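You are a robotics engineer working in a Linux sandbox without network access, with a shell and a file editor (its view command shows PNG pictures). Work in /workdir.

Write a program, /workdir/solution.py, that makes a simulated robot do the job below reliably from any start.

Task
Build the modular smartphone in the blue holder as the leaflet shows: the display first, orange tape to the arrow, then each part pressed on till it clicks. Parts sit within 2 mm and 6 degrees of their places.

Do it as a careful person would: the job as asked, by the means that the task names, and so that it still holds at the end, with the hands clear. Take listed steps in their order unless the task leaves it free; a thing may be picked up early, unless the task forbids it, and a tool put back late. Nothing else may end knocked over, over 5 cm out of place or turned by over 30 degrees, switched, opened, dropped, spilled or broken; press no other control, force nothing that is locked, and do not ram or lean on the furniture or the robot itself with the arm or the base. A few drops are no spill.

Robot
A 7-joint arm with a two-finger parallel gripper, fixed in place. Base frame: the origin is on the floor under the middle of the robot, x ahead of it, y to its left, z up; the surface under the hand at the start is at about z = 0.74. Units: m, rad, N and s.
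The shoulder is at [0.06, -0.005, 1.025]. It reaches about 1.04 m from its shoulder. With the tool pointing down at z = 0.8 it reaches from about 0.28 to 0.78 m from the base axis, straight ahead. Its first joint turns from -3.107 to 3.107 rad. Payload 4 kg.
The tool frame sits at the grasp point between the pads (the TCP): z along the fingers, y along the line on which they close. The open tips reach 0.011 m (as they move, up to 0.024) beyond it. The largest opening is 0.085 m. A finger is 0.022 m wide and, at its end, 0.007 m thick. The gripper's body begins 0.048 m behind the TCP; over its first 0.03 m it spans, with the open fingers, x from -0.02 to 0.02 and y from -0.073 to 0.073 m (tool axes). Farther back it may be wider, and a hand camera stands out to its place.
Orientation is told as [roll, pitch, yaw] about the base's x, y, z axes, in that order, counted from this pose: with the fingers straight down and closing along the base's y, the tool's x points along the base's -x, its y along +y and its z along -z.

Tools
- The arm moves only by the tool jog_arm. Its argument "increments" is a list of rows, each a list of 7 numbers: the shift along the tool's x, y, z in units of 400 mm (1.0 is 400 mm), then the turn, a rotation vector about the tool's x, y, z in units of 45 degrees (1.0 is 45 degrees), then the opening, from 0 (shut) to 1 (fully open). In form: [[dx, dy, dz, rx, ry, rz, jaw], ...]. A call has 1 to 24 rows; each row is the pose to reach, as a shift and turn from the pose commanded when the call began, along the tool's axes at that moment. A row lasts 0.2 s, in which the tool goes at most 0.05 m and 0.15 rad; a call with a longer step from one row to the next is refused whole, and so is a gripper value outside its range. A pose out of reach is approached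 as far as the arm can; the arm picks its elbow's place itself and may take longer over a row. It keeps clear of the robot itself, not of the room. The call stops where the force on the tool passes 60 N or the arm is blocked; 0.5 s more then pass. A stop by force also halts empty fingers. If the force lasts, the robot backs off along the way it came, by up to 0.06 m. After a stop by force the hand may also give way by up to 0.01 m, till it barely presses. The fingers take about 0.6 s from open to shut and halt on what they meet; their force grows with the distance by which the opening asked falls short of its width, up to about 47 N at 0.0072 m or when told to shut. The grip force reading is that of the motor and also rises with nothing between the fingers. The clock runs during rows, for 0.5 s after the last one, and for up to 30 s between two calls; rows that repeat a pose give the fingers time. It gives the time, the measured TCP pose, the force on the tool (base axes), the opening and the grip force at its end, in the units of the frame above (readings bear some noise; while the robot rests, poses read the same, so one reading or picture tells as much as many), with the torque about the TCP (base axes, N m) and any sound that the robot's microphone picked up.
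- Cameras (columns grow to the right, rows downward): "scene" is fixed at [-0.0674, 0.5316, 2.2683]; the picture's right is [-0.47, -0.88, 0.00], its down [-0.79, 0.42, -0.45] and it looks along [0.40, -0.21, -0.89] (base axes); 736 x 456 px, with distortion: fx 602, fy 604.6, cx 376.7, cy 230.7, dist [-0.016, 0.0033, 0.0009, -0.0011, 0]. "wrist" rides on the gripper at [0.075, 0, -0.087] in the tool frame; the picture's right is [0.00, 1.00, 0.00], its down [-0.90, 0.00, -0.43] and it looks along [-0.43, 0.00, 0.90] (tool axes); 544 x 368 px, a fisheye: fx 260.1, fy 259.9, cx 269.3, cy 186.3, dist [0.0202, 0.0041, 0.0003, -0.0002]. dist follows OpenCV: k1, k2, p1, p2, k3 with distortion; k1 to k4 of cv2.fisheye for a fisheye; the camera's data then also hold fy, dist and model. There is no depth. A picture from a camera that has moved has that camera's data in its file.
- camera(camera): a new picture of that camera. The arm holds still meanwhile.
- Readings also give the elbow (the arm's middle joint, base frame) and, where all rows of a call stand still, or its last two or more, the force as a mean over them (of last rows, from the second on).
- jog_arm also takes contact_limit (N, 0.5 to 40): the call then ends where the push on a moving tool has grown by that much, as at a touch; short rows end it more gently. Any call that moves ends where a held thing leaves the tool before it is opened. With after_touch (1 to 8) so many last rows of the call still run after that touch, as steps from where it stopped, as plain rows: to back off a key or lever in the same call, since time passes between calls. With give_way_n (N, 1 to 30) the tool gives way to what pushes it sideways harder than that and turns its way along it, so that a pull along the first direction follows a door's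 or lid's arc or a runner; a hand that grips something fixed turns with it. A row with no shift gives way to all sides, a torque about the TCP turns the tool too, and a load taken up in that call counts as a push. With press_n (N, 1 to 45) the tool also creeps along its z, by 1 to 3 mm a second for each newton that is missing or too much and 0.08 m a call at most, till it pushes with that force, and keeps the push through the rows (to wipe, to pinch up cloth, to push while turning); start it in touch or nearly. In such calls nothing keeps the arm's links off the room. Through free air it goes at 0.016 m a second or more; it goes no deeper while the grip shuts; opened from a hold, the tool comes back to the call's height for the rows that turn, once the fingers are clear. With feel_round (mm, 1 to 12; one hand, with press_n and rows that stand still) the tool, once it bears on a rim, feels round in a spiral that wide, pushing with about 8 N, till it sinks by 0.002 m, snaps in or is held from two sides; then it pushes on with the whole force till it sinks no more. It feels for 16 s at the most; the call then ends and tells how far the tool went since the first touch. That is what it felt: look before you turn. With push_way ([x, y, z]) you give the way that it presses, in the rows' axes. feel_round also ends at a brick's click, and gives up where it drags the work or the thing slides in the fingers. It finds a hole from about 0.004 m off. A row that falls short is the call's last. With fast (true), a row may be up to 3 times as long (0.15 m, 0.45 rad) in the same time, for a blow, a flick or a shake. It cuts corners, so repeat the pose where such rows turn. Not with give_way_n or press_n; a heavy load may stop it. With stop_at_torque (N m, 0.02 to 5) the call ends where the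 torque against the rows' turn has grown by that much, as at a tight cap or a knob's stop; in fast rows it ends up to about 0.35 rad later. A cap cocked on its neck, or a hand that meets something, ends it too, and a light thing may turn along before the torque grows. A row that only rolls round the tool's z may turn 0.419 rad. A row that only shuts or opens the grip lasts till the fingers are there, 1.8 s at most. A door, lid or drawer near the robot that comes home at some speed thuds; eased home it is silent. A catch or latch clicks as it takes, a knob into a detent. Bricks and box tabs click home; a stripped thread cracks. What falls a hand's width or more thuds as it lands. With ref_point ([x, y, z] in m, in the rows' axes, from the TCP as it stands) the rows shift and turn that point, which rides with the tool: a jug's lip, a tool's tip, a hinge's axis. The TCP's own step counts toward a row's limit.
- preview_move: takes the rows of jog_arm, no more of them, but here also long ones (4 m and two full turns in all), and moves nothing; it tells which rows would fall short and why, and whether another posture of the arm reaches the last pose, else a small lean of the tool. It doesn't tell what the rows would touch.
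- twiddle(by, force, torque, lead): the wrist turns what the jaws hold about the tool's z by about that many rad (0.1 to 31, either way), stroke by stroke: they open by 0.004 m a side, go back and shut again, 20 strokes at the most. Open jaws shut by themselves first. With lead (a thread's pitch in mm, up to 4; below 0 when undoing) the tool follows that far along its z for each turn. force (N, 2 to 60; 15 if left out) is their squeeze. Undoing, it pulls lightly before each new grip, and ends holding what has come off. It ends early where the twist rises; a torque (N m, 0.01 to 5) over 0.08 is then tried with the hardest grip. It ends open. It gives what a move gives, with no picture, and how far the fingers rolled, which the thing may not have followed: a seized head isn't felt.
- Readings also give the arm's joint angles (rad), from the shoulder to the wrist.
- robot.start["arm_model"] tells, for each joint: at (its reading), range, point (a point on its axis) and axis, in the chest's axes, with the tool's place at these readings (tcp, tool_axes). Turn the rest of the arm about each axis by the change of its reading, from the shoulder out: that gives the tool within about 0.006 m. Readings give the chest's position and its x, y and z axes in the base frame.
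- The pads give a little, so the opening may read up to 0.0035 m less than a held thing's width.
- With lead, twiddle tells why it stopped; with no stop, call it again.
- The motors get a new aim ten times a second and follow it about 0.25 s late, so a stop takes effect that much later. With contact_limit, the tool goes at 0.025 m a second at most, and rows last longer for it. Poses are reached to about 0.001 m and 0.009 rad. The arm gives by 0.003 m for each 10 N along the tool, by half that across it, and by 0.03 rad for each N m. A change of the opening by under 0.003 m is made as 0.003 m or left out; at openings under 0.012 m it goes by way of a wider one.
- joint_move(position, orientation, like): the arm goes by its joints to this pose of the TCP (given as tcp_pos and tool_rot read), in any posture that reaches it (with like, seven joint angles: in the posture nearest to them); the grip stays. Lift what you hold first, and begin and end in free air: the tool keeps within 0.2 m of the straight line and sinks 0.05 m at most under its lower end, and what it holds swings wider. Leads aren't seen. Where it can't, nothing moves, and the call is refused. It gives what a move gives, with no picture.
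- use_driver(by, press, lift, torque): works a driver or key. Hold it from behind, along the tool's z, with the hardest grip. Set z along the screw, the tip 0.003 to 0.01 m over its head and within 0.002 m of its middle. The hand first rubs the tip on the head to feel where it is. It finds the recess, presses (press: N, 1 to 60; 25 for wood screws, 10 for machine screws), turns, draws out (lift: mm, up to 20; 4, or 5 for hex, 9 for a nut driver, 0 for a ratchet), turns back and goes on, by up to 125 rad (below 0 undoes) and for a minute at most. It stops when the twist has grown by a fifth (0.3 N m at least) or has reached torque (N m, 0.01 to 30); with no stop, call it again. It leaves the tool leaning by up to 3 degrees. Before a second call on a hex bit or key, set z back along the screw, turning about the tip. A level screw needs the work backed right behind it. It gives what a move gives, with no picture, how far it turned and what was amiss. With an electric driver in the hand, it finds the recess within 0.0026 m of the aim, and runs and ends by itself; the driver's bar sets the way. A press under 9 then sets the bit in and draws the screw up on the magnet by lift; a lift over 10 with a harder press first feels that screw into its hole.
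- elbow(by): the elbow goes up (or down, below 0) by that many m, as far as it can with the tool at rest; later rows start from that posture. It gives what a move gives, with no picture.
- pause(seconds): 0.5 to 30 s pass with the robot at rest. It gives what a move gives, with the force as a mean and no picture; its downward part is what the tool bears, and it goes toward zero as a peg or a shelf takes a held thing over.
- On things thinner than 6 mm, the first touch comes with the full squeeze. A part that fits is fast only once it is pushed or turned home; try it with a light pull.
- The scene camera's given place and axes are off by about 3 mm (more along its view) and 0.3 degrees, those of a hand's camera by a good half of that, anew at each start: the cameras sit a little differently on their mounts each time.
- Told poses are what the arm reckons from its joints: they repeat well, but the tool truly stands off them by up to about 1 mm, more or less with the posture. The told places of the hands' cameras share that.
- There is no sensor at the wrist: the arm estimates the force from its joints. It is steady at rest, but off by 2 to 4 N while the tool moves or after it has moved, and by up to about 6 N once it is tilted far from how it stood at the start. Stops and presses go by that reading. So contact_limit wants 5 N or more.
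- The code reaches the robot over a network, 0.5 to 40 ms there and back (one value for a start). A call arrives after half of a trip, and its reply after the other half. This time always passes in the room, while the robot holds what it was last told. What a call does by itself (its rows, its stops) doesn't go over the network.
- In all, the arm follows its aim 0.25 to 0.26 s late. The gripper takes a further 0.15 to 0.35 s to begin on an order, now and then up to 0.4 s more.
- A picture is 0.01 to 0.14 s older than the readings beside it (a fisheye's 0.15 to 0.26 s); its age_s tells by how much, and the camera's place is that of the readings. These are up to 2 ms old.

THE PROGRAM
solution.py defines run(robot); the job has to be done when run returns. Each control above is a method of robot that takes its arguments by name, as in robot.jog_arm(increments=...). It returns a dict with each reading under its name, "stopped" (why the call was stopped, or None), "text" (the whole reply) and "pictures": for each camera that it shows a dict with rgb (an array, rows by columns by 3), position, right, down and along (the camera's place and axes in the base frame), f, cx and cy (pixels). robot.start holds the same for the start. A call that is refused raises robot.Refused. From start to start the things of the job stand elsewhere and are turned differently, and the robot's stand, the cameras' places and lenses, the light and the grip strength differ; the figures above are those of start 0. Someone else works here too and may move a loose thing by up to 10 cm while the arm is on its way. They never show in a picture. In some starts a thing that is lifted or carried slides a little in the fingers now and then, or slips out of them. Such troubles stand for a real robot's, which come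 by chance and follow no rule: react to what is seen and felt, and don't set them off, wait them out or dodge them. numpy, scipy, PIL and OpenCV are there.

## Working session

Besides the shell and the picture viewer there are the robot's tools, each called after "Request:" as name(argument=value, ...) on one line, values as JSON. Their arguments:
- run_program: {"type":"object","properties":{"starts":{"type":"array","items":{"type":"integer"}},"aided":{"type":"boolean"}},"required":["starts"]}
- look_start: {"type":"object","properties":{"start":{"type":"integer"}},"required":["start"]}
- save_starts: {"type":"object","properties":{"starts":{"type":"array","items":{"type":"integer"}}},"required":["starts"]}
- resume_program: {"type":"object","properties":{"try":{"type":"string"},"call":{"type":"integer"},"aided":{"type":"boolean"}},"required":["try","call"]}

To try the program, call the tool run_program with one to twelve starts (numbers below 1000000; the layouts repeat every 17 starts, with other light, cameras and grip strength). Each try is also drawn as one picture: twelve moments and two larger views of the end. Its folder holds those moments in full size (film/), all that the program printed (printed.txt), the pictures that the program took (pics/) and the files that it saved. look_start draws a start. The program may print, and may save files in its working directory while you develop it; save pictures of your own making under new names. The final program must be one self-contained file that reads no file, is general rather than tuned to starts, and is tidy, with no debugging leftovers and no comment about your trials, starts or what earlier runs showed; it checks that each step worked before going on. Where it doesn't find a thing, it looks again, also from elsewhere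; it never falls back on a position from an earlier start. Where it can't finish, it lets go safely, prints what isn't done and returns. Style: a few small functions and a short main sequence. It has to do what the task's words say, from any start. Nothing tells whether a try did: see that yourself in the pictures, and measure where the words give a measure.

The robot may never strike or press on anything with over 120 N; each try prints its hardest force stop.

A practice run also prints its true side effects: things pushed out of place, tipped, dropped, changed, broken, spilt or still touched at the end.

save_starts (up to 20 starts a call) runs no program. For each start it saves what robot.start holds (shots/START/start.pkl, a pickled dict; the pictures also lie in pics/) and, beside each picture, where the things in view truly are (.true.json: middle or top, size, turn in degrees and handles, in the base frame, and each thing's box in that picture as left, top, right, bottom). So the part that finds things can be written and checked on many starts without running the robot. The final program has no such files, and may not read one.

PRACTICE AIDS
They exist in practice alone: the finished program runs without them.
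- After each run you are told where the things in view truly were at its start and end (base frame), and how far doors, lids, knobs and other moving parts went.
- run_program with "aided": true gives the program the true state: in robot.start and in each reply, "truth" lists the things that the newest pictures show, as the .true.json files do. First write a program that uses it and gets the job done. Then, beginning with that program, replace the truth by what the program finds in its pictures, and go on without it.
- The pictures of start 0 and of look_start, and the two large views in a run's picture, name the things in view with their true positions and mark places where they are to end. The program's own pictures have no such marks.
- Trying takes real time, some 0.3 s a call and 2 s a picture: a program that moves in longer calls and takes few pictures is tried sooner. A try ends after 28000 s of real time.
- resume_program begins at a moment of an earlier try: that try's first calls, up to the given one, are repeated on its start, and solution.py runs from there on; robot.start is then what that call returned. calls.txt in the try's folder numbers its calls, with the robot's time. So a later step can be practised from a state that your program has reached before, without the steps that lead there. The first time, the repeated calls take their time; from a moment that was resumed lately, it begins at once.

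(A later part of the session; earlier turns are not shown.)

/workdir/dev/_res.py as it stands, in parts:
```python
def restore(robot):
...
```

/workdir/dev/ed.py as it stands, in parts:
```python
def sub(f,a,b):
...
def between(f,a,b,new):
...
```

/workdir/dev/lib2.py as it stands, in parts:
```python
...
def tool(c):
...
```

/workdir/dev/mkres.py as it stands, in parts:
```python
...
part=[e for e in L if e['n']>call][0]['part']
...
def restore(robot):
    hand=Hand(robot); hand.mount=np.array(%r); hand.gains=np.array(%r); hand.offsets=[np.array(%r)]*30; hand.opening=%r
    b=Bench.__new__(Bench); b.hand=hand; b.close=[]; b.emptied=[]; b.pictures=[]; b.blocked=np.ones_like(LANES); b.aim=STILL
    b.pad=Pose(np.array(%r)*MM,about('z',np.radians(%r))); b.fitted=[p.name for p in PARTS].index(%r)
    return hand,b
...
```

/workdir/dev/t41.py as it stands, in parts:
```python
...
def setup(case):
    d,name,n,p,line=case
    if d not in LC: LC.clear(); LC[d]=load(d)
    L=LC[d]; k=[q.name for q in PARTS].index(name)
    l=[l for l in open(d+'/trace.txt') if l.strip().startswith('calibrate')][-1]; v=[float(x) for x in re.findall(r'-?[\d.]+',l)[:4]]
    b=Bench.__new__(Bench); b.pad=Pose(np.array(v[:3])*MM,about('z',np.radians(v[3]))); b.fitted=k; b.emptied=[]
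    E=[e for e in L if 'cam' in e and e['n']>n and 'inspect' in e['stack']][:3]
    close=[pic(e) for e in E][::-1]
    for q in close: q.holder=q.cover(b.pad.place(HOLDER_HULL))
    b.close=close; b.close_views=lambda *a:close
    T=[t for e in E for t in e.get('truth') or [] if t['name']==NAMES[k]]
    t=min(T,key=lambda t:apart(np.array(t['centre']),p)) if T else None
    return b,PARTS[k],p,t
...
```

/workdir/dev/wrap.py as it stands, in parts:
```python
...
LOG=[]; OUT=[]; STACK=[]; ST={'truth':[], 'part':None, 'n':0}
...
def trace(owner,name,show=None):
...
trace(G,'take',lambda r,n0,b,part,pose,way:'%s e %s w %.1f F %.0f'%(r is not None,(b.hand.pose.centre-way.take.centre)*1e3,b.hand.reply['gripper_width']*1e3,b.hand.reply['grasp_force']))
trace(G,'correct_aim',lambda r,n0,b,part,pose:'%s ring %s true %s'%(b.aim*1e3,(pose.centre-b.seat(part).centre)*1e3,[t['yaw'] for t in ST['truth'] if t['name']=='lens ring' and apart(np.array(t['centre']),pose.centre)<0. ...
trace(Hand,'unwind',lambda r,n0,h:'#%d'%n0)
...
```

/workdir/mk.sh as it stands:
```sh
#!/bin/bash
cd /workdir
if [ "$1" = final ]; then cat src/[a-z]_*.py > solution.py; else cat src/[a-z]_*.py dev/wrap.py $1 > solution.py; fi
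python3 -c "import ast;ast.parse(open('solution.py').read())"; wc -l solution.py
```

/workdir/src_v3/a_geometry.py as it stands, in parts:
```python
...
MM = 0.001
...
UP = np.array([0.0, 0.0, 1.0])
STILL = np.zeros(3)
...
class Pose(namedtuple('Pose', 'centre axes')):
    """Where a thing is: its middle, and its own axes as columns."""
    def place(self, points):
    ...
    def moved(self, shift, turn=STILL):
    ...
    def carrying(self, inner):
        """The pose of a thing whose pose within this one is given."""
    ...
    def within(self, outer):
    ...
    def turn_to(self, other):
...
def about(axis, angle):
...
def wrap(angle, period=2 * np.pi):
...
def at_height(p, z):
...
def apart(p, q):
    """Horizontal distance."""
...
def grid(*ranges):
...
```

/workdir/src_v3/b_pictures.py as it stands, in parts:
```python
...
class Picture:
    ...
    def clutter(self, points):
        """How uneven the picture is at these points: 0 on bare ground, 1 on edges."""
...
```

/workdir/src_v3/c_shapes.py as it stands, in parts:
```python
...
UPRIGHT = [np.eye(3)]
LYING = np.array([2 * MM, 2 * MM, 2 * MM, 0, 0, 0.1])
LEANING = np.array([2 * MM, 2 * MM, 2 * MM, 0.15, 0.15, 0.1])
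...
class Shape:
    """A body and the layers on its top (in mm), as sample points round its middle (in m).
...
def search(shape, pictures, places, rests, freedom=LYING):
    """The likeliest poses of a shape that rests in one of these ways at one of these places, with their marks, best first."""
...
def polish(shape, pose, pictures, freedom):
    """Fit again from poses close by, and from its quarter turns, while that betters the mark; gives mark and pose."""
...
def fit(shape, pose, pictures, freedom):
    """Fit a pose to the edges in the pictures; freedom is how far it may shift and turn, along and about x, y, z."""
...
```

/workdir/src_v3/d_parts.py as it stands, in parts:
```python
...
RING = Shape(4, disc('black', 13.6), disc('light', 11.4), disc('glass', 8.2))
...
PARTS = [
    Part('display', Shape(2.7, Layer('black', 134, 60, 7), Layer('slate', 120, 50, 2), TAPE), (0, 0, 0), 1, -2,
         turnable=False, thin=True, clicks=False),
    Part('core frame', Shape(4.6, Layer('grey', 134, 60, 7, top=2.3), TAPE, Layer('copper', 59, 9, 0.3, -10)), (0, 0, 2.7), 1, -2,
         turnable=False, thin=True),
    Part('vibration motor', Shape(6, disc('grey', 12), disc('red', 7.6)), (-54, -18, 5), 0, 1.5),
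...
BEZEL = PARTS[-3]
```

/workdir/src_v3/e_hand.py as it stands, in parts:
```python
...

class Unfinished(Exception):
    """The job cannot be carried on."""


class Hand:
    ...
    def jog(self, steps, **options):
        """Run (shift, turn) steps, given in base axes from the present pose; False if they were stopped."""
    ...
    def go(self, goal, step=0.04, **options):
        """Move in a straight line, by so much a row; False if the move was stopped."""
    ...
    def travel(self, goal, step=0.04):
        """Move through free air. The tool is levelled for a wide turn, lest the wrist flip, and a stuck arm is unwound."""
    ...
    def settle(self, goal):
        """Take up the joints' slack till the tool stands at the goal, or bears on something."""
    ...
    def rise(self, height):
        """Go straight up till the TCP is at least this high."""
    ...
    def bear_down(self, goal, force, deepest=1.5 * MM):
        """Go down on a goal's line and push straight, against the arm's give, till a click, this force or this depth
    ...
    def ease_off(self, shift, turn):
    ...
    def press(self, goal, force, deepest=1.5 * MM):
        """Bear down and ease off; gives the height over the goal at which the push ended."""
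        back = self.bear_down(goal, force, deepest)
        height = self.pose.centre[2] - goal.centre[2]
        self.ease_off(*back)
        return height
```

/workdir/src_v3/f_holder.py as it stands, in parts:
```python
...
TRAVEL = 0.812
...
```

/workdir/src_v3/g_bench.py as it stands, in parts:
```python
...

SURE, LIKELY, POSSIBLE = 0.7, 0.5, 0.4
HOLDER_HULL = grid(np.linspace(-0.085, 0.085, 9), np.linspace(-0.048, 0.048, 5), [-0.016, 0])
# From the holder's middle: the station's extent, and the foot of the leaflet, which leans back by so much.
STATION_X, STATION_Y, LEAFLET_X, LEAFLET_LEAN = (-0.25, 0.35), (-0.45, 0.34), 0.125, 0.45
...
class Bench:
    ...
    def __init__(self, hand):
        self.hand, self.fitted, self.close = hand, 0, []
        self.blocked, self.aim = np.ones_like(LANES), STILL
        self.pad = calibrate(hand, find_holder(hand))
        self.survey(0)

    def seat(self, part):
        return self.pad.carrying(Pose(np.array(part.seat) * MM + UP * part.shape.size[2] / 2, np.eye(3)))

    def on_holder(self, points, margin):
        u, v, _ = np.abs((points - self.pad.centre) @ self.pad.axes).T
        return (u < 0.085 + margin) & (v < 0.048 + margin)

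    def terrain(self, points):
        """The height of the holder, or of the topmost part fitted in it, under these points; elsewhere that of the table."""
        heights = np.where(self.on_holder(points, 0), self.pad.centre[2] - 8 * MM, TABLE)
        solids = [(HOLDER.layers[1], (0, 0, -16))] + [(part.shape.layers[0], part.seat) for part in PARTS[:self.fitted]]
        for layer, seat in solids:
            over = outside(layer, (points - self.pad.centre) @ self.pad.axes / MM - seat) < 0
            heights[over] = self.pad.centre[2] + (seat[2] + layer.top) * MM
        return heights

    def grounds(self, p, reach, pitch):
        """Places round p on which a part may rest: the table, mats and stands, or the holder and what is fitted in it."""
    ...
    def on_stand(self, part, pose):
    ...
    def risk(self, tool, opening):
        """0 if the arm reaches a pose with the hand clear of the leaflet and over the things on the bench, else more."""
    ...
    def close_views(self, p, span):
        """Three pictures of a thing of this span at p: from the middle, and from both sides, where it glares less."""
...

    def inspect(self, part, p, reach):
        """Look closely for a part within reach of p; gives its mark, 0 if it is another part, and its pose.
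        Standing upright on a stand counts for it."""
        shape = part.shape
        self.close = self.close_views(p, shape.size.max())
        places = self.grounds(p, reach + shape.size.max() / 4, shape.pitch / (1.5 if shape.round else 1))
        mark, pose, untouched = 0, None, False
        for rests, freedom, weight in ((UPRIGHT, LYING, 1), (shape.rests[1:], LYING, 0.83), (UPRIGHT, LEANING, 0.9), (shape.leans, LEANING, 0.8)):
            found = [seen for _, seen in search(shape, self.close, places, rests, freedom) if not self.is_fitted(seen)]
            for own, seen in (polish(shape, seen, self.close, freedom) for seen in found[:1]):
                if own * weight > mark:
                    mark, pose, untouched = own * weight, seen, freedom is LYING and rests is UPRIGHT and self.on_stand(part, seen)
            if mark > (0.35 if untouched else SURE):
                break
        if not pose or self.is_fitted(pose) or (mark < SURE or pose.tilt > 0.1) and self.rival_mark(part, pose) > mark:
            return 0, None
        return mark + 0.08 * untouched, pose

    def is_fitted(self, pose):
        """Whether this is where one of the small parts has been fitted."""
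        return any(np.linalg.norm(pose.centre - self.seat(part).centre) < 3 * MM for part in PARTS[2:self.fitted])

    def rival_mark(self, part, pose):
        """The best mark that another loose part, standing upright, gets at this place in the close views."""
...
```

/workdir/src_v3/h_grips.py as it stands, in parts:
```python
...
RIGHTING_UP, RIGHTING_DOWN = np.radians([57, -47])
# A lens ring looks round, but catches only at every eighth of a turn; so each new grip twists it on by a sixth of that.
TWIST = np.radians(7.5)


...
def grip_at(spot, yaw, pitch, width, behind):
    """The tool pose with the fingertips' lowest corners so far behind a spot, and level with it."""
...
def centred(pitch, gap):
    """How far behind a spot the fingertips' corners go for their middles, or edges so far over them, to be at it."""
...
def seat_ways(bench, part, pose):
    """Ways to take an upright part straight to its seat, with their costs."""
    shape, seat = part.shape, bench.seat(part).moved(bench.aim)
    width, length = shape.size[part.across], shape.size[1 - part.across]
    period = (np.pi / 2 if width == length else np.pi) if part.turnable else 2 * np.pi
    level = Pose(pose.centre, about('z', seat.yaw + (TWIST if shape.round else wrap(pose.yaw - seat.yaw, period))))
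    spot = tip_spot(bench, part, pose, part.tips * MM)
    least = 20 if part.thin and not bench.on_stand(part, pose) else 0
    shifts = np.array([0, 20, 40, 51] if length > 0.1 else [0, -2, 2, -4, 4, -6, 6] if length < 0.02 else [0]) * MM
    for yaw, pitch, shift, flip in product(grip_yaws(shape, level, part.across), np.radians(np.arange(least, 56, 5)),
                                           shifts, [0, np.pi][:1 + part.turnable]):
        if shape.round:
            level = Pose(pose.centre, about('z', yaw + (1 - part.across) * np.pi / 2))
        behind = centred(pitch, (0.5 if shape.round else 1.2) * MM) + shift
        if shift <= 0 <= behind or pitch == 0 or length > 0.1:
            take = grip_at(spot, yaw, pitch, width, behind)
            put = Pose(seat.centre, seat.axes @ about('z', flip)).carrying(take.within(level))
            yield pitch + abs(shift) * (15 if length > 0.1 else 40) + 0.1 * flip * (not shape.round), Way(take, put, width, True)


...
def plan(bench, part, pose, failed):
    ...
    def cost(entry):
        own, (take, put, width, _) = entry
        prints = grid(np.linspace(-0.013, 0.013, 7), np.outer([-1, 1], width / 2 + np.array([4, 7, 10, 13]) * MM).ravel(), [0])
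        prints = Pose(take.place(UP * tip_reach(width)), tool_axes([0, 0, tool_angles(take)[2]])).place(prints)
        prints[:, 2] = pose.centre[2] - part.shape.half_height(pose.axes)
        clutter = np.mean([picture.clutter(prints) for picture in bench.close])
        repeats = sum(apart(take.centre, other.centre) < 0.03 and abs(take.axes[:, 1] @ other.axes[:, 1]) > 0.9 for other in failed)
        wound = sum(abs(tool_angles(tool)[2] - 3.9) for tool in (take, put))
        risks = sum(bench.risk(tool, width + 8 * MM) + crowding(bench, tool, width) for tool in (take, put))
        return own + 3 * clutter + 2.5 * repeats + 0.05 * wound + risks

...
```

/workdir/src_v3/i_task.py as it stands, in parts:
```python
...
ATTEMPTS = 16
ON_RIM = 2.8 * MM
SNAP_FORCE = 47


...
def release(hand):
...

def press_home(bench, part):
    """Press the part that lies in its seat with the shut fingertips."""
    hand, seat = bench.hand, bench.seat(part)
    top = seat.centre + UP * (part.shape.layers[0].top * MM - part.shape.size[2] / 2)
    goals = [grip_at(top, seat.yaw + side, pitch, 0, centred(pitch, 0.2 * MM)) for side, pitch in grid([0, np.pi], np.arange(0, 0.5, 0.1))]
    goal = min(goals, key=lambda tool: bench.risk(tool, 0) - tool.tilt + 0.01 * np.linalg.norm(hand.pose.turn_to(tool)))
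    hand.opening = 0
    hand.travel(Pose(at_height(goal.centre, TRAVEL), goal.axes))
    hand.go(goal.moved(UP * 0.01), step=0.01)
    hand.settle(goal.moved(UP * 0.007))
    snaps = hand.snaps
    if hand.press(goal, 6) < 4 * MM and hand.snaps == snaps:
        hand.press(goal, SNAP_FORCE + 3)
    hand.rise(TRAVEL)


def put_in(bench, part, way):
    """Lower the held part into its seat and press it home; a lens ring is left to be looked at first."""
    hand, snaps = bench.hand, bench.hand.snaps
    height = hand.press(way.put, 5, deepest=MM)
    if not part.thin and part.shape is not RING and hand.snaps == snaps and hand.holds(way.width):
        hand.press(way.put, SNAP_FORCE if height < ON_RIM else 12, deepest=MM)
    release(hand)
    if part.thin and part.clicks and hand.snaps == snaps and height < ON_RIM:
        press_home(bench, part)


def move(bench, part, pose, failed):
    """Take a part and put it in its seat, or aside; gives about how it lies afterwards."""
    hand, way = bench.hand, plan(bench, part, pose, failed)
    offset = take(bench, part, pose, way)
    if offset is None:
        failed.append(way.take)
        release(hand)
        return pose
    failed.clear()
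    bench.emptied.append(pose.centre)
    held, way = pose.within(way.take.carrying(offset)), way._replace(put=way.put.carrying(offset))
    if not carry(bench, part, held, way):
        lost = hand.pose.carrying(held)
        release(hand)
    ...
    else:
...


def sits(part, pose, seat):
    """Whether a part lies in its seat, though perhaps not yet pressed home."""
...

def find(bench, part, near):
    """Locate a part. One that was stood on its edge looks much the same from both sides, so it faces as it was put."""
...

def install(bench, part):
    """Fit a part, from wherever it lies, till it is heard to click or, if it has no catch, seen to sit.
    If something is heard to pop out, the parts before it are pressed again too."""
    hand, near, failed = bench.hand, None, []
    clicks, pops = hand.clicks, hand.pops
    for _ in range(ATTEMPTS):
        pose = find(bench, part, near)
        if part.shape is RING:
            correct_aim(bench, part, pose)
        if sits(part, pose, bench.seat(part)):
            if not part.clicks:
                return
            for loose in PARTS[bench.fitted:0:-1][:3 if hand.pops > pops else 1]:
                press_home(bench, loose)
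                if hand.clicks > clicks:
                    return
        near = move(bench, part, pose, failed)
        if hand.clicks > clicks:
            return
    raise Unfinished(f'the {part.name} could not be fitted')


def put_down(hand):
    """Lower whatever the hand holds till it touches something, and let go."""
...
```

```bash
cd /workdir && cat > dev/_e.py <<'EOF'
exec(open('/workdir/dev/ed.py').read())
sub('e_hand.py','''class Unfinished(Exception):''','''STROKES, STROKE_TURN, ROCKING = 7, 0.21, 0.055


class Unfinished(Exception):''')
sub('e_hand.py','''        self.ease_off(*back)
        return height
''','''        self.ease_off(*back)
        return height

    def work_in(self, goal, force):
        """Bear down on a tight round part, and twist it one way and back while rocking the fingertips on it, till it clicks."""
        snaps, back = self.snaps, self.bear_down(goal, force)
        for stroke, turn in enumerate(np.repeat([1, -1], STROKES) * STROKE_TURN):
            if self.snaps > snaps or self.reply['stopped']:
                break
            leans = about('z', stroke + np.arange(12) * np.pi / 4)[:, :, 0] * ROCKING * np.r_[0.6, np.ones(9), 0, 0][:, None]
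            turns = np.outer(np.minimum(np.arange(1, 13) / 10, 1), UP * turn)
            self.jog([(STILL, swing) for swing in (Rot.from_rotvec(leans) * Rot.from_rotvec(turns)).as_rotvec()])
        self.ease_off(*back)
''')
sub('h_grips.py','''# A lens ring looks round, but catches only at every eighth of a turn; so each new grip twists it on by a sixth of that.
TWIST = np.radians(7.5)
''','')
sub('h_grips.py',"bench.seat(part).moved(bench.aim)","bench.seat(part)")
sub('h_grips.py',"seat.yaw + (TWIST if shape.round else wrap(pose.yaw - seat.yaw, period))","seat.yaw + (0 if shape.round else wrap(pose.yaw - seat.yaw, period))")
sub('h_grips.py',"clutter = np.mean([picture.clutter(prints) for picture in bench.close])","clutter = 0 if bench.on_holder(pose.centre, 0) else np.mean([picture.clutter(prints) for picture in bench.close])")
sub('g_bench.py',"SURE, LIKELY, POSSIBLE = 0.7, 0.5, 0.4\n","SURE, LIKELY, POSSIBLE = 0.7, 0.5, 0.4\nON_RIM = 2.8 * MM\n")
sub('g_bench.py',"self.blocked, self.aim = ","self.blocked, self.bezel_shift = ")
between('g_bench.py',"    def seat(self, part):","    def on_holder",'''    def seat(self, part):
        seat = self.pad.carrying(Pose(np.array(part.seat) * MM + UP * part.shape.size[2] / 2, np.eye(3)))
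        return seat.moved(self.bezel_shift) if part.shape is RING else seat

    def sits(self, part, pose):
        """Whether a part lies in its seat, though perhaps not yet pressed home."""
        inner = pose.within(self.seat(part))
        turn = 0 if part.shape.round else wrap(inner.yaw, np.pi if part.turnable else 2 * np.pi)
        return apart(inner.centre, STILL) < 1.6 * MM and abs(inner.centre[2]) < ON_RIM and abs(turn) < 0.08 and inner.tilt < 0.1

    def measure_bezel(self):
        """No ribs guide a lens ring, so its seat is moved by how far the close views show the bezel off its place."""
        seat = self.seat(BEZEL)
        seen = fit(Shape(4, BEZEL.shape.layers[0]), seat, self.close, LYING)
        self.bezel_shift = at_height(seen.centre - seat.centre, 0).clip(-1.2 * MM, 1.2 * MM)

''')
between('g_bench.py',"    def inspect(self","    def is_fitted",'''    def inspect(self, part, p, reach):
        """Look closely for a part within reach of p; gives its mark, 0 if it is another part, and its pose.
        Standing upright on a stand, or in its seat, counts for it."""
        shape, seat = part.shape, self.seat(part)
        self.close = self.close_views(p, shape.size.max())
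        places = self.grounds(p, reach + shape.size.max() / 4, shape.pitch / (1.5 if shape.round else 1))
        mark, pose, expected = 0, None, False
        for rests, freedom, weight in ((UPRIGHT, LYING, 1), (shape.rests[1:], LYING, 0.83), (UPRIGHT, LEANING, 0.9), (shape.leans, LEANING, 0.8)):
            found = [seen for _, seen in search(shape, self.close, places, rests, freedom) if not self.is_fitted(seen)][:1]
            if weight == 1 and part.clicks and apart(p, seat.centre) < 3 * MM:
                found.append(seat.moved(UP * MM))
            for own, seen in (polish(shape, seen, self.close, freedom) for seen in found):
                if own * weight > mark:
                    mark, pose, expected = own * weight, seen, weight == 1 and (self.on_stand(part, seen) or self.sits(part, seen))
            if mark > (0.35 if expected else SURE):
                break
        if not pose or self.is_fitted(pose) or (mark < SURE or pose.tilt > 0.1) and self.rival_mark(part, pose) > mark:
            return 0, None
        return mark + 0.08 * expected, pose

''')
sub('i_task.py',"ON_RIM = 2.8 * MM\nSNAP_FORCE = 47\n","SNAP_FORCE, RING_FORCE = 47, 32\n")
between('i_task.py',"def press_home","def move(",'''def press_home(bench, part):
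    """Press the part that lies in its seat with the shut fingertips; a lens ring has to be worked in."""
    hand, seat = bench.hand, bench.seat(part)
    top = seat.centre + UP * (part.shape.layers[0].top * MM - part.shape.size[2] / 2)
    holds = grid(seat.yaw + np.array([0, np.pi]), np.arange(0, 0.5, 0.1))
    if part.shape is RING:
        holds = [(np.pi - STROKES * STROKE_TURN / 2, 0)]
    goals = [grip_at(top, yaw, pitch, 0, centred(pitch, 0.2 * MM)) for yaw, pitch in holds]
    goal = min(goals, key=lambda tool: bench.risk(tool, 0) - tool.tilt + 0.01 * np.linalg.norm(hand.pose.turn_to(tool)))
    hand.opening = 0
    hand.travel(Pose(at_height(goal.centre, TRAVEL), goal.axes))
    hand.go(goal.moved(UP * 0.01), step=0.01)
    hand.settle(goal.moved(UP * 0.007))
    snaps = hand.snaps
    if hand.press(goal, 6) < 4 * MM and hand.snaps == snaps:
        if part.shape is RING:
            hand.work_in(goal, RING_FORCE)
        else:
            hand.press(goal, SNAP_FORCE + 3)
    hand.rise(TRAVEL)


def put_in(bench, part, way):
    """Lower the held part into its seat and press it home. One that would slip in the jaws is let go before it is pressed,
    and a lens ring is left to be looked at first."""
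    hand, snaps = bench.hand, bench.hand.snaps
    slips = part.thin or part.shape.round
    height = hand.press(way.put, 5, deepest=MM)
    if not slips and hand.snaps == snaps and hand.holds(way.width):
        hand.press(way.put, SNAP_FORCE if height < ON_RIM else 12, deepest=MM)
    release(hand)
    if slips and part.shape is not RING and part.clicks and hand.snaps == snaps and height < ON_RIM:
        press_home(bench, part)


''')
between('i_task.py',"def sits(","def find(","")
between('i_task.py',"def install(","def put_down",'''def install(bench, part):
    """Fit a part, from wherever it lies, till it is heard to click or, if it has no catch, seen to sit. One that sits is
    pressed, and set in anew if that fails. If something is heard to pop out, the parts before it are pressed again too."""
    hand, near, failed, pressed = bench.hand, None, [], False
    clicks, pops = hand.clicks, hand.pops
    for _ in range(ATTEMPTS):
        pose = find(bench, part, near)
        if part.shape is RING and apart(pose.centre, bench.seat(part).centre) < 0.01:
            bench.measure_bezel()
        pressed = bench.sits(part, pose) and not pressed
        if pressed and not part.clicks:
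            return
        near = pose if pressed else move(bench, part, pose, failed)
        for loose in PARTS[bench.fitted:0:-1][:3 if hand.pops > pops else 1] if pressed else []:
            if hand.clicks == clicks or hand.clicks < clicks:
                press_home(bench, loose)
        if hand.clicks > clicks:
            return
    raise Unfinished(f'the {part.name} could not be fitted')


''')
sub('i_task.py',"if hand.clicks == clicks or hand.clicks < clicks:","if hand.clicks <= clicks:")
sub('../dev/wrap.py',"""trace(G,'correct_aim',""","""def ring_truth(p):
    T=[t for t in LOG[-1].get('truth') or ST['truth'] if t['name']=='lens ring' and apart(np.array(t['centre']),p)<0.006]
    return [(t['yaw'],t['tilt'],t['centre'][2]) for t in T]
def show_work(r,n0,h,goal,force):
    L=[e for e in LOG if e['n']>n0 and 'increments' in e['kw'] and len(e['kw']['increments'])==12]; off=np.mean(h.offsets,0)
    return 'strokes %d snaps %d | '%(len(L),h.snaps)+' '.join('%s%d'%((np.array(e['tcp_pos'])+off-goal.centre)*1e3,e['wrist_force'][2]) for e in L[::3]+L[-1:]).replace('[ ','[').replace('  ',' ')+' %s'%ring_truth(goal.centre)
trace(Hand,'work_in',show_work)
trace(Bench,'measure_bezel',lambda r,n0,b:'%s'%(b.bezel_shift*1e3))
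trace(G,'correct_aim',""")
sub('../dev/mkres.py',"b.aim=STILL","b.bezel_shift=STILL")
sub('../dev/t41.py',"b.fitted=k; b.emptied=[]","b.fitted=k; b.emptied=[]; b.bezel_shift=STILL")
EOF
python dev/_e.py && ./mk.sh && grep -n "aim\b" src/*.py dev/t43.py dev/t49.py | head; cat dev/P.py | head -30; export OMP_NUM_THREADS=1; python dev/t41.py 038_start50 'lens ring.* at \[60' | tail -20
```

```text
1346 solution.py
src/e_hand.py:118:        rest, snaps, aim, load = self.push, self.snaps, self.pose.centre[2], 0
src/e_hand.py:124:            aim -= stride
src/e_hand.py:125:            more = (max(0, (height - aim - stride / 2) / give[2]) if push > 2.5 else 0) - load
src/e_hand.py:132:        return at_height(give * load, max(self.pose.centre[2] - aim, 0)), sum(bends) * load
import glob,pickle,time,sys
sys.path.insert(0,'/workdir/dev')
for f in sorted(glob.glob('/workdir/src/[a-z]_*.py')): exec(compile(open(f).read(),f,'exec'))
np.set_printoptions(suppress=True,precision=2,linewidth=220)
NAMES=['display module','core frame','vibration motor','charging port module','speaker module','module bracket','logic board','sim holder','radio shield','processor shield','earpiece module','zoom camera','wide camera','slim battery','charging coil','teal back shell','camera bezel','lens ring','lens ring']
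def save(name, im): cv2.imwrite('/workdir/view/' + name, np.ascontiguousarray(np.clip(im,0,255).astype(np.uint8)[..., ::-1]))
def sheet(ims,n,name='a.png'):
    ims=list(ims)
    while len(ims)%n: ims.append(ims[0]*0)
    save(name,np.vstack([np.hstack(ims[i:i+n]) for i in range(0,len(ims),n)]))
def overlay(pic,shape,pose,size=240,label=''):
    e=shape.edges[in_view(shape.edges,(pic.eye-pose.centre)@pose.axes)]
    q=pic.project(pose.place(e[:,:3])); c=(q.max(0)+q.min(0))/2; k=size/((q.max(0)-q.min(0)).max()*1.15+10)
    M=np.array([[k,0,size/2-k*c[0]],[0,k,size/2-k*c[1]]])
    im=np.clip(cv2.warpAffine(pic.rgb,M,(size,size),flags=cv2.INTER_CUBIC),0,255).astype(np.uint8)
    for p in q@M[:,:2].T+M[:,2]: cv2.circle(im,tuple(np.int32(p*8)),10,(255,0,255),-1,cv2.LINE_AA,3)
    cv2.putText(im,label,(2,12),0,0.42,(255,255,0),1,cv2.LINE_AA)
    return im
def load(run):
    run=glob.glob('/workdir/runs/'+run+'*')[0] if '/' not in run else run
    L=pickle.load(open(run+'/log.pkl','rb'))
    g=white_balance(cv2.imdecode([e for e in L if 'cam' in e][0]['cam']['rgb'],1)) if 'find_holder' in [e for e in L if 'cam' in e][0]['stack'] else [e['gains'] for e in L if e.get('gains') is not None][-1]
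    for e in L:
        if 'cam' in e: e['gains']=g
    return L
def pic(e,mount=None):
    c=dict(e['cam'],rgb=cv2.imdecode(e['cam']['rgb'],1))
    return Picture(c,e['mount'] if mount is None else mount,e['gains'],e['width'])
def cams(L,fn=None,part=None):
    return [e for e in L if 'cam' in e and (fn is None or (e['stack'] and e['stack'][-1]==fn)) and (part is None or e['part']==part)]
BAD 038_start50 first len #1719 3.0s: 0.39 err [ 15.    1.1 -27.5] y-28 t64/0
28 cases 1 bad
```

Request:
run_program(starts=[54,55,56,57], aided=true)

```text
start 54: the program ran to its end; ended at 1276 s after 1054 calls; force stops 0; side effects: none; picture: runs/046_start54/film.png
truly, at the start (base frame, m): display module middle [0.475, 0.335, 0.753], turned -87.0 degrees; core frame middle [0.569, 0.34, 0.754], turned -87.0 degrees; speaker module middle [0.48, -0.057, 0.755], turned -89.0 degrees; charging port module middle [0.48, -0.109, 0.755], turned -89.0 degrees; vibration motor middle [0.481, -0.161, 0.755], turned -89.0 degrees; module bracket middle [0.657, -0.21, 0.754], turned -89.0 degrees; logic board middle [0.481, 0.221, 0.753], turned -87.0 degrees; processor shield middle [0.482, -0.213, 0.754], turned -89.0 degrees; radio shield middle [0.535, -0.056, 0.754], turned -89.0 degrees; sim holder middle [0.535, -0.108, 0.754], turned -89.0 degrees; wide camera middle [0.536, -0.16, 0.754], turned -89.0 degrees; zoom camera middle [0.537, -0.212, 0.754], turned -89.0 degrees; earpiece module middle [0.59, -0.055, 0.754], turned -89.0 degrees; slim battery middle [0.576, 0.226, 0.755], turned -87.0 degrees; charging coil middle [0.671, 0.232, 0.754], turned -87.0 degrees; teal back shell middle [0.664, 0.346, 0.755], turned -87.0 degrees
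truly, at the end (base frame, m): display module middle [0.585, 0.095, 0.757], turned -90.0 degrees; core frame middle [0.585, 0.095, 0.761], turned -90.0 degrees; teal back shell middle [0.585, 0.095, 0.766], turned -90.0 degrees; camera bezel middle [0.594, 0.04, 0.773], turned -90.0 degrees; lens ring middle [0.586, 0.04, 0.776], turned 95.0 degrees; lens ring middle [0.602, 0.04, 0.776], turned 179.0 degrees; module parts board middle [0.575, -0.134, 0.748], turned -89.0 degrees; phone leaflet middle [0.838, 0.109, 0.873], turned -91.0 degrees; housing parts board middle [0.572, 0.3, 0.749], turned -87.0 degrees; spares board middle [0.56, -0.375, 0.749], turned -90.0 degrees
calls 1054 snaps 19 pops 1 last second lens ring real 1139 cpu 114

start 55: the program ran to its end; ended at 2015 s after 1576 calls; force stops 0; side effects: none; picture: runs/046_start55/film.png
truly, at the start (base frame, m): display module middle [0.508, 0.395, 0.753], turned -92.0 degrees; core frame middle [0.603, 0.392, 0.754], turned -92.0 degrees; speaker module middle [0.542, -0.007, 0.755], turned -88.0 degrees; charging port module middle [0.543, -0.059, 0.755], turned -88.0 degrees; vibration motor middle [0.544, -0.111, 0.755], turned -88.0 degrees; module bracket middle [0.721, -0.158, 0.754], turned -88.0 degrees; logic board middle [0.505, 0.281, 0.753], turned -92.0 degrees; processor shield middle [0.546, -0.163, 0.754], turned -88.0 degrees; radio shield middle [0.597, -0.005, 0.754], turned -88.0 degrees; sim holder middle [0.598, -0.057, 0.754], turned -88.0 degrees; wide camera middle [0.599, -0.109, 0.754], turned -88.0 degrees; zoom camera middle [0.601, -0.161, 0.754], turned -88.0 degrees; earpiece module middle [0.652, -0.004, 0.754], turned -88.0 degrees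; slim battery middle [0.6, 0.278, 0.755], turned -92.0 degrees; charging coil middle [0.695, 0.275, 0.754], turned -92.0 degrees; teal back shell middle [0.698, 0.389, 0.755], turned -92.0 degrees
truly, at the end (base frame, m): display module middle [0.635, 0.145, 0.757], turned -90.0 degrees; core frame middle [0.635, 0.145, 0.761], turned -90.0 degrees; teal back shell middle [0.635, 0.145, 0.766], turned -90.0 degrees; camera bezel middle [0.644, 0.09, 0.773], turned -90.0 degrees; lens ring middle [0.476, -0.191, 0.742], turned -1.0 degrees; lens ring middle [0.652, 0.09, 0.777], turned -76.0 degrees; module parts board middle [0.639, -0.082, 0.748], turned -88.0 degrees; phone leaflet middle [0.886, 0.185, 0.873], turned -92.0 degrees; housing parts board middle [0.602, 0.352, 0.749], turned -92.0 degrees; spares board middle [0.61, -0.325, 0.749], turned -90.0 degrees
Stopped: the first lens ring could not be fitted. Not fitted: first lens ring, second lens ring
calls 1576 snaps 16 pops 0 last first lens ring real 2163 cpu 152

start 56: the program ran to its end; ended at 1248 s after 1044 calls; force stops 0; side effects: none; picture: runs/046_start56/film.png
truly, at the start (base frame, m): display module middle [0.512, 0.296, 0.753], turned -91.0 degrees; core frame middle [0.607, 0.294, 0.754], turned -91.0 degrees; speaker module middle [0.47, -0.115, 0.755], turned -82.0 degrees; charging port module middle [0.478, -0.166, 0.755], turned -82.0 degrees; vibration motor middle [0.485, -0.218, 0.755], turned -82.0 degrees; module bracket middle [0.666, -0.245, 0.754], turned -82.0 degrees; logic board middle [0.509, 0.182, 0.753], turned -91.0 degrees; processor shield middle [0.492, -0.269, 0.754], turned -82.0 degrees; radio shield middle [0.525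, -0.107, 0.754], turned -82.0 degrees; sim holder middle [0.532, -0.159, 0.754], turned -82.0 degrees; wide camera middle [0.54, -0.21, 0.754], turned -82.0 degrees; zoom camera middle [0.547, -0.261, 0.754], turned -82.0 degrees; earpiece module middle [0.579, -0.099, 0.754], turned -82.0 degrees; slim battery middle [0.604, 0.18, 0.755], turned -91.0 degrees; charging coil middle [0.699, 0.177, 0.754], turned -91.0 degrees; teal back shell middle [0.702, 0.291, 0.755], turned -91.0 degrees
truly, at the end (base frame, m): display module middle [0.635, 0.045, 0.757], turned -90.0 degrees; core frame middle [0.635, 0.045, 0.761], turned -90.0 degrees; teal back shell middle [0.635, 0.045, 0.766], turned -90.0 degrees; camera bezel middle [0.644, -0.01, 0.773], turned -90.0 degrees; lens ring middle [0.636, -0.01, 0.776], turned 138.0 degrees; lens ring middle [0.652, -0.01, 0.776], turned 91.0 degrees; module parts board middle [0.576, -0.179, 0.748], turned -82.0 degrees; phone leaflet middle [0.891, 0.056, 0.873], turned -91.0 degrees; housing parts board middle [0.606, 0.254, 0.749], turned -91.0 degrees; spares board middle [0.61, -0.425, 0.749], turned -90.0 degrees
calls 1044 snaps 18 pops 0 last second lens ring real 1119 cpu 113

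start 57: the program ran to its end; ended at 1216 s after 1009 calls; force stops 0; side effects: none; picture: runs/046_start57/film.png
truly, at the start (base frame, m): display module middle [0.534, 0.496, 0.753], turned -91.0 degrees; core frame middle [0.629, 0.494, 0.754], turned -91.0 degrees; speaker module middle [0.542, 0.113, 0.755], turned -89.0 degrees; charging port module middle [0.543, 0.061, 0.755], turned -89.0 degrees; vibration motor middle [0.543, 0.009, 0.755], turned -89.0 degrees; module bracket middle [0.719, -0.041, 0.754], turned -89.0 degrees; logic board middle [0.532, 0.382, 0.753], turned -91.0 degrees; processor shield middle [0.544, -0.043, 0.754], turned -89.0 degrees; radio shield middle [0.597, 0.114, 0.754], turned -89.0 degrees; sim holder middle [0.598, 0.062, 0.754], turned -89.0 degrees; wide camera middle [0.598, 0.01, 0.754], turned -89.0 degrees; zoom camera middle [0.599, -0.042, 0.754], turned -89.0 degrees; earpiece module middle [0.652, 0.114, 0.754], turned -89.0 degrees; slim battery middle [0.627, 0.38, 0.755], turned -91.0 degrees; charging coil middle [0.722, 0.378, 0.754], turned -91.0 degrees; teal back shell middle [0.724, 0.492, 0.755], turned -91.0 degrees
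truly, at the end (base frame, m): display module middle [0.685, 0.245, 0.757], turned -90.0 degrees; core frame middle [0.685, 0.245, 0.761], turned -90.0 degrees; teal back shell middle [0.685, 0.245, 0.766], turned -90.0 degrees; camera bezel middle [0.694, 0.19, 0.773], turned -90.0 degrees; lens ring middle [0.686, 0.19, 0.776], turned -128.0 degrees; lens ring middle [0.702, 0.19, 0.776], turned 7.0 degrees; module parts board middle [0.638, 0.036, 0.748], turned -89.0 degrees; phone leaflet middle [0.908, 0.236, 0.873], turned -95.0 degrees; housing parts board middle [0.628, 0.454, 0.749], turned -91.0 degrees; spares board middle [0.66, -0.225, 0.749], turned -90.0 degrees
calls 1009 snaps 18 pops 0 last second lens ring real 1085 cpu 126
```

```bash
cd /workdir && for s in 54 55 56 57; do echo "#### $s"; sed -n '/== first lens/,$p' runs/046_start$s/trace.txt | cut -c1-260 | grep -v "^ *press F\(5\|4\)\|carry\|^ *take" | head -$([ $s = 55 ] && echo 60 || echo 30); done
```

```text
#### 54
== first lens ring #888 t=1079
    rival_mark 0.00
   inspect #888 at [516. -83. 745.] -> 0.60 [514.9 -81.7 747.4] y170.4 t0 err [-0.1  0.3  0.4] y60.4 (tilt 0)
   plan [515, -82, 770]@[0, 135] -> [602, 40, 798]@[0, 180] w14 
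    rival_mark 0.00
   inspect #927 at [602.  40. 776.] -> 0.70 [601.8  39.8 777.4] y151.5 t0 err [-0.2  0.8  0.4] y-3.5 (tilt 0)
   measure_bezel [-0.1  0.   0. ]
    press F6 -> 1.1 | [-0. -0.2 1.5]0 [0.2 -0.  1.2]3 [0.3 0.4 1.1]5 [0.5 0.3 1.4]0
     #963 install/press_home/work_in t=1171  snap [602.4  41.  801.2] [1.2, -0.4, 34.6]
    work_in strokes 4 snaps 18 | [0.5 0.4 0.4]36 [0.2 1.7 -0.8]34 [0.2 1.7 -0.8]34 [(179.0, 0, 0.776)]
== second lens ring #965 t=1174
    rival_mark 0.00
   inspect #965 at [448.  60. 745.] -> 0.59 [448.3  60.9 742.5] y-101.1 t0 err [0.3 0.9 0.5] y-46.1 (tilt 0)
   plan [448, 61, 765]@[0, 225] -> [586, 40, 798]@[0, 180] w14 
    rival_mark 0.00
   inspect #1014 at [586.  40. 776.] -> 0.69 [585.8  40.1 777.8] y109.6 t0 err [-0.2  0.1  0.8] y29.6 (tilt 0)
   measure_bezel [0.4 0.4 0. ]
    press F6 -> 0.9 | [0.3 -0.  1.1]3 [0.2 -0.  1. ]5 [0.3 0.1 0.9]9 [0.1 0.4 1.3]0
     #1050 install/press_home/work_in t=1270  snap [586.7  38.7 801.4] [0.5, -5.4, 30.1]
    work_in strokes 3 snaps 19 | [-0. -0.3 0.4]32 [0.1 -1. -0.6]30 [(95.0, 0, 0.776)]
#### 55
== first lens ring #913 t=1115
    rival_mark 0.00
   inspect #913 at [ 523. -181.  745.] -> 0.58 [ 522.2 -180.8  747.9] y8.6 t0 err [ 0.2 -0.8  0.9] y-18.4 (tilt 0)
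   plan [522, -181, 771]@[0, 135] -> [652, 89, 799]@[0, 180] w14 
    rival_mark 0.00
   inspect #957 at [652.  89. 776.] -> 0.62 [651.9  88.8 777.7] y-17.6 t0 err [-0.1 -0.2  0.7] y-89.6 (tilt 0)
   measure_bezel [0.5 0.6 0. ]
    press F6 -> 0.9 | [0.4 -0.1 1.1]4 [0.4 -0.1 0.9]6 [0.4 -0.1 0.9]8 [0.4 0.1 1.1]3
    work_in strokes 14 snaps 16 | [0.8 0.3 0.3]38 [0.5 1.4 0.4]37 [0.5 2.5 0.5]35 [0.3 1.6 0.4]37 [0.3 0.9 0.4]35 [0.3 1. 0.4]38 [(-108.0, 0, 0.777)]
    rival_mark 0.00
   inspect #1005 at [652.  89. 778.] -> 0.65 [651.9  89.1 777.7] y49.4 t0 err [-0.1 -0.9  0.7] y-22.6 (tilt 0)
   measure_bezel [0.1 0.8 0. ]
   plan [652, 89, 800]@[0, 225] -> [652, 89, 798]@[0, 180] w14 
    rival_mark 0.00
   inspect #1036 at [652.  89. 776.] -> 0.65 [651.9  89.1 777.9] y-21.6 t0 err [-0.1 -0.9  0.9] y-49.6 (tilt 0)
   measure_bezel [0.5 0.9 0. ]
    press F6 -> 0.9 | [0.1 0.4 1. ]4 [0. 0.4 1. ]6 [0.1 0.4 0.9]8 [-0.1 0.4 1.2]2
    work_in strokes 14 snaps 16 | [0.4 0.6 0.2]35 [0. 1.7 0.5]36 [-0.2 2.7 0.4]35 [-0.3 1.5 0.5]36 [-0.6 0.4 0.5]38 [-0.7 0.5 0.4]37 [(-152.0, 0, 0.777)]
    rival_mark 0.00
   inspect #1082 at [652.  89. 778.] -> 0.62 [652.2  89.  777.8] y-175.9 t0 err [ 0.2 -1.   0.8] y-23.9 (tilt 0)
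   measure_bezel [0.6 0.8 0. ]
   plan [652, 89, 800]@[0, 225] -> [652, 89, 798]@[0, 180] w14 
    rival_mark 0.00
   inspect #1117 at [652.  89. 776.] -> 0.63 [651.9  89.4 777.7] y-15.7 t0 err [-0.1 -0.6  0.7] y-0.7 (tilt 0)
   measure_bezel [0.3 0.7 0. ]
    press F6 -> 1.1 | [0.1 -0.2 1.2]5 [0.1 -0.1 1.1]8 [-0. -0.1 1.1]9 [-0.3 -0.  1.8]1
    work_in strokes 14 snaps 16 | [0.6 -0.  0.4]35 [0.5 0.8 0.3]35 [-0.3 2.8 0.3]34 [-0.1 3.5 0.3]33 [0.4 3.9 0.3]35 [0.6 3.9 0.3]33 [(162.0, 0, 0.777)]
    rival_mark 0.00
   inspect #1169 at [652.  89. 778.] -> 0.63 [652.3  88.7 778. ] y-17.8 t0 err [ 0.3 -0.3  1. ] y-0.8 (tilt 0)
   measure_bezel [0.7 0.5 0. ]
   plan [652, 89, 800]@[0, 225] -> [652, 89, 798]@[0, 180] w14 
    rival_mark 0.00
   inspect #1204 at [652.  89. 776.] -> 0.63 [652.5  89.2 778. ] y90.1 t0 err [-0.5 -0.8  1. ] y-27.9 (tilt 0)
   measure_bezel [0.5 0.6 0. ]
    press F6 -> 1.2 | [0.1 0.4 1.5]2 [0.3 0.4 1.3]5 [0.3 0.4 1.2]7 [-0.4 0.2 1.5]2
    work_in strokes 14 snaps 16 | [0.4 0.1 0.5]36 [0.7 0.9 0.4]33 [0.1 1.8 0.5]34 [0.4 0.7 0.6]34 [0.3 -0.3 0.4]35 [0.3 -0.4 0.4]36 [(118.0, 0, 0.777)]
    rival_mark 0.00
   inspect #1250 at [652.  89. 778.] -> 0.63 [652.1  88.7 777.9] y4.1 t0 err [ 0.1 -0.3  0.9] y66.1 (tilt 0)
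   measure_bezel [0.6 0.5 0. ]
   plan [652, 89, 800]@[0, 225] -> [652, 89, 798]@[0, 180] w14 
    rival_mark 0.00
   inspect #1286 at [652.  89. 776.] -> 0.62 [652.4  89.1 777.8] y-173.5 t0 err [-0.6 -0.9  0.8] y-65.5 (tilt 0)
   measure_bezel [0.6 0.7 0. ]
    press F6 -> 0.9 | [0.6 0. 0.9]4 [0.5 -0.1 0.8]6 [0.3 -0.1 0.9]8 [-0.3 -0.4 1.4]2
    work_in strokes 14 snaps 16 | [0.3 0. 0.3]35 [0.3 0.9 0.5]35 [0.1 1.9 0.4]35 [0.2 1.1 0.5]34 [0.5 0. 0.4]34 [0.5 0.2 0.4]35 [(72.0, 0, 0.777)]
    rival_mark 0.00
   inspect #1332 at [652.  89. 778.] -> 0.64 [652.   89.3 778.1] y-175.0 t0 err [ 0.  -0.7  1.1] y-67.0 (tilt 0)
   measure_bezel [0.8 0.9 0. ]
   plan [652, 89, 800]@[0, 225] -> [652, 90, 798]@[0, 180] w14 
    rival_mark 0.00
   inspect #1366 at [652.  90. 776.] -> 0.64 [652.4  89.8 777.7] y4.4 t0 err [-0.6 -1.2  0.7] y-21.6 (tilt 0)
   measure_bezel [0.6 0.9 0. ]
    press F6 -> 1.0 | [0.4 0.1 1.1]4 [0.4 0. 1.1]5 [0.3 0. 1. ]8 [-0. -0.1 1.3]2
    work_in strokes 14 snaps 16 | [0.7 0.1 0.5]35 [0.7 1.2 0.2]33 [0.2 2.4 0.5]34 [0.7 0. 0.5]35 [0.6 -1.3 0.3]35 [0.6 -1.1 0.3]36 [(26.0, 0, 0.777)]
    rival_mark 0.00
   inspect #1415 at [652.  90. 778.] -> 0.63 [652.1  89.4 777.8] y5.7 t0 err [ 0.1 -0.6  0.8] y-20.3 (tilt 0)
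   measure_bezel [0.4 0.6 0. ]
   plan [652, 89, 800]@[0, 225] -> [652, 89, 798]@[0, 180] w14 
    rival_mark 0.00
   inspect #1444 at [652.  89. 776.] -> 0.67 [652.3  89.2 777.9] y-87.9 t0 err [ 0.3 -0.8  0.9] y-67.9 (tilt 0)
#### 56
== first lens ring #830 t=994
    rival_mark 0.00
   inspect #830 at [749.  55. 745.] -> 0.62 [750.1  54.  742.6] y112.0 t0 err [-0.9 -0.   0.6] y-32.0 (tilt 0)
   plan [750, 54, 765]@[0, 270] -> [651, -11, 799]@[0, 180] w14 
    rival_mark 0.00
   inspect #878 at [651. -11. 776.] -> 0.70 [651.2 -10.6 777.9] y85.6 t0 err [-0.8  0.4  0.9] y29.6 (tilt 0)
   measure_bezel [0.3 0.5 0. ]
    press F6 -> 1.0 | [0.5 -0.  1.1]2 [0.6 0.1 1. ]4 [0.2 0.1 1. ]6 [-0.6 -0.5 1. ]1
     #916 install/press_home/work_in t=1106  snap [652.3  -6.9 801.4] [-2.0, 2.4, 32.4]
    work_in strokes 8 snaps 17 | [0.7 0.4 0.2]35 [1. 2.3 0.3]34 [0. 3.9 0.2]34 [0.2 3.1 -0.8]32 [(91.0, 0, 0.776)]
== second lens ring #918 t=1108
    rival_mark 0.00
   inspect #918 at [468. -11. 745.] -> 0.61 [468.6  -9.8 742.8] y-103.6 t0 err [-0.4  0.2  0.8] y70.4 (tilt 0)
   plan [467, -11, 765]@[0, 225] -> [633, -10, 799]@[0, 180] w14 
   inspect #943 at [469. -10. 743.] -> 0.00 
   inspect #952 at [ 493. -269.  745.] -> 0.00 
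    rival_mark 0.00
   inspect #961 at [438. -56. 745.] -> 0.62 [437.7 -57.5 742.8] y3.4 t0 err [-1.3  0.5  0.8] y1.4 (tilt 0)
   plan [440, -55, 766]@[5, 225] -> [638, -10, 800]@[5, 180] w14 
    rival_mark 0.00
   inspect #1008 at [635. -10. 776.] -> 0.71 [635.7 -10.2 778. ] y90.3 t0 err [-0.3 -0.2  1. ] y-47.7 (tilt 0)
   measure_bezel [0.4 0.5 0. ]
    press F6 -> 0.9 | [0.4 -0.1 1.2]0 [0.5 -0.3 0.8]3 [-0. -0.1 0.9]5 [-0.  0.  1.2]0
     #1039 install/press_home/work_in t=1241  snap [636.  -10.2 801.5] [-0.4, -1.8, 23.6]
    work_in strokes 0 snaps 18 |  [(138.0, 0, 0.776)]
#### 57
== first lens ring #847 t=1034
    rival_mark 0.00
   inspect #847 at [520. 230. 745.] -> 0.56 [519.7 230.4 742.6] y92.8 t0 err [ 6.7 63.4  0.6] y7.8 (tilt 0)
   plan [520, 230, 765]@[0, 225] -> [703, 190, 798]@[0, 180] w14 
    rival_mark 0.00
   inspect #895 at [703. 190. 776.] -> 0.65 [702.9 189.4 777.6] y-104.5 t0 err [189.9  22.4  35.6] y-9.5 (tilt 0)
   measure_bezel [-0.1  0.1  0. ]
    press F6 -> 1.1 | [0.5 0.1 1.2]3 [0.3 -0.  1.2]4 [0.3 0.1 1.1]7 [0.5 0.2 1.4]1
     #926 install/press_home/work_in t=1123  snap [702.4 189.9 801.3] [1.3, -0.6, 33.0]
    work_in strokes 1 snaps 17 | [0.2 0.4 -0.6]33 [0.2 0.4 -0.6]33 []
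== second lens ring #928 t=1126
    rival_mark 0.00
   inspect #928 at [516. 167. 745.] -> 0.58 [514.6 166.8 742.4] y-36.0 t0 err [ 1.6 -0.2  0.4] y59.0 (tilt 0)
   plan [515, 167, 765]@[0, 225] -> [687, 190, 798]@[0, 180] w14 
    rival_mark 0.00
   inspect #968 at [687. 190. 776.] -> 0.68 [686.8 189.9 777.8] y2.0 t0 err [ 0.8 -0.1  0.8] y-38.0 (tilt 0)
   measure_bezel [0.4 0.2 0. ]
    press F6 -> 0.8 | [0.5 -0.  1. ]4 [0.5 -0.  0.9]5 [0.4 0.1 0.8]8 [0.2 0.5 1.2]1
     #1005 install/press_home/work_in t=1210  snap [686.6 189.7 801.2] [0.6, -0.2, 33.3]
    work_in strokes 1 snaps 18 | [-0.  0.1 -0.7]33 [-0.  0.1 -0.7]33 [(-128.0, 0, 0.776)]
```

```bash
cd /workdir && python dev/sm.py 046 | cut -c1-220 | head -40
```

```text
046_start54 logic#361(ins2 plan1 hard1) processor#500(ins2 plan1 hard2) first#888(ins2 plan1) second#965(ins2 plan1)
046_start55 battery#667(ins4 plan3 cf1 aside1 hard1) first#913(ins16 plan8)
046_start56 logic#357(ins2 plan1 hard1) first#830(ins2 plan1) second#918(ins5 plan2 tf1)
046_start57 first#847(ins2 plan1) second#928(ins2 plan1)
```

```bash
cd /workdir && sed -n '/== processor/,/== earp/p' runs/046_start54/trace.txt | cut -c1-250; sed -n '/== battery/,/== charging c/p' runs/046_start55/trace.txt | cut -c1-250; grep "snap" runs/046_start55/trace.txt | grep '#' | awk '{print $2, $NF}' | tr '\n' ' '
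cat > dev/e22.py <<'EOF'
def _run(robot):
    global RING_FORCE
    hand,b=restore(robot); part=PARTS[17]
    for RING_FORCE in (48,):
        m,pose=b.inspect(part,b.seat(part).centre,0.01)
        b.measure_bezel()
        press_home(b,part)
        if hand.snaps: break
EOF
python dev/mkres.py 046_start55 957 dev/e22.py && ./mk.sh dev/_res.py
```

```text
== processor shield #500 t=621
   inspect #500 at [ 483. -212.  750.] -> 0.86 [ 481.4 -212.3  754. ] y90.0 t0 err [-0.6  0.7 -0. ] y-1.0 (tilt 0)
   plan [481, -212, 776]@[0, 180] -> [600, 66, 788]@[0, 180] w12 
   take True e [ 0.3 -0.2 -0.5] w 12.1 F 43
   carry True w 12.1 F 44
    press F5 -> 1.0 | [0.3 -0.6 1.1]1 [0.3 -0.6 1.1]3 [0.4 -0.4 1. ]7 [0.4 -0.2 1.1]1
     #545 install/put_in/press t=676  snap [600.7  65.3 787.7] [-0.4, -1.5, 25.0]
     #547 install/put_in/press t=678  pop [600.7  65.1 788.3] [-0.1, -1.9, 2.6]
    press F47 -> 0.5 | [0.2 0.4 0.7]20 [0.1 0.4 0.5]25 [0.1 0.4 0.5]25 [0.1 0.2 1.1]2
   inspect #549 at [600.  66. 765.] -> 0.85 [599.9  65.2 766.3] y90.0 t0 err [-0.1  0.2 -0.7] y0.0 (tilt 0)
    press F6 -> 0.9 | [-0.3 0.2 1.1]2 [-0.1 0.2 1. ]5 [-0.2 0.1 0.9]6 [-0.1 0.2 1.1]3
     #573 install/press_home/press t=706  snap [600.3  64.6 791.7] [0.6, -2.5, 10.9]
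    press F50 -> -0.3 | [0.4 0.1 0.8]8 [0. -0.3 -0.3]10 [0. -0.3 -0.3]11 [0.1 -0.2 -0.1]3
== earpiece #576 t=710
== battery #667 t=804
   inspect #667 at [600. 277. 755.] -> 0.86 [599.7 277.1 755.4] y-91.7 t0 err [-0.3 -0.9  0.4] y0.3 (tilt 0)
   plan [600, 277, 776]@[0, 268] -> [635, 154, 785]@[0, 270] w42 
   take True e [ 0.7 -0.1  1.8] w 42.0 F 74
     #684 install/carry t=828 stopped in row 8: the held thing left the tool; the commanded pose is now the measured one  [634.8 157.1 800.5] [-0.1, -0.6, 1.4]
   carry False w 33.6 F 0
    rival_mark 0.00
   inspect #686 at [635. 156. 778.] -> 0.59 [626.  188.6 772.1] y-90.5 t13 err [-0.  -0.4  0.1] y0.5 (tilt 13)
    rival_mark 0.00
   inspect #695 at [626. 189. 772.] -> 0.58 [626.  188.6 772.5] y-90.6 t13 err [-0.  -0.4  0.5] y0.4 (tilt 13)
   plan [626, 189, 783]@[0, 179] -> [525, 144, 760]@[0, 243] w56 ASIDE
   take True e [0.1 0.1 0.4] w 55.7 F 72
   carry True w 55.7 F 72
   press F4 -> -0.4 | [0.1 -0.2 1.5]1 [-0.2 -0.3 0.4]1 [0. -0.3 -0.4]2 [0. -0.2 0.5]1
   inspect #722 at [525. 144. 749.] -> 0.77 [524.2 144.1 743.4] y-27.1 t0 err [ 0.2 -0.9  0.4] y-0.1 (tilt 0)
   plan [524, 144, 764]@[0, 333] -> [635, 154, 785]@[0, 270] w42 
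    press F5 -> -0.3 | [0.4 0.5 -0.3]3 [0.4 0.5 -0.3]5 [0.2 0.3 -0.3]7 [-0.8 0.3 -0.4]1
   take True e [ 0.3 -0.5 -0.5] w 42.0 F 75
   carry True w 42.0 F 74
    press F5 -> 1.3 | [0.1 0.4 1.4]4 [-0.  0.4 1.4]5 [-0.2 0.4 1.3]7 [-0.1 0.5 1.4]3
     #766 install/put_in/press t=935  snap [635.1 154.7 784.8] [0.7, -1.8, 15.6]
    press F47 -> 0.2 | [0.3 0.3 1.2]12 [0.1 0.1 0.2]15 [0.1 0.1 0.2]15 [0.1 0.1 0.2]3
== charging coil #770 t=940
put_in/press_home/press 43.5] put_in/press_home/press 8.3] install/put_in/press 15.3] install/put_in/press 19.6] install/put_in/press 14.2] put_in/press_home/press 27.1] install/put_in/press 15.6] install/put_in/press 15.6] install/put_in/press 6.8] install/put_in/press 15.5] install/put_in/press 12.4] install/put_in/press 6.9] install/put_in/press 15.6] install/put_in/press 24.4] install/put_in/press 36.8] put_in/press_home/press 30.0] 1360 solution.py
```

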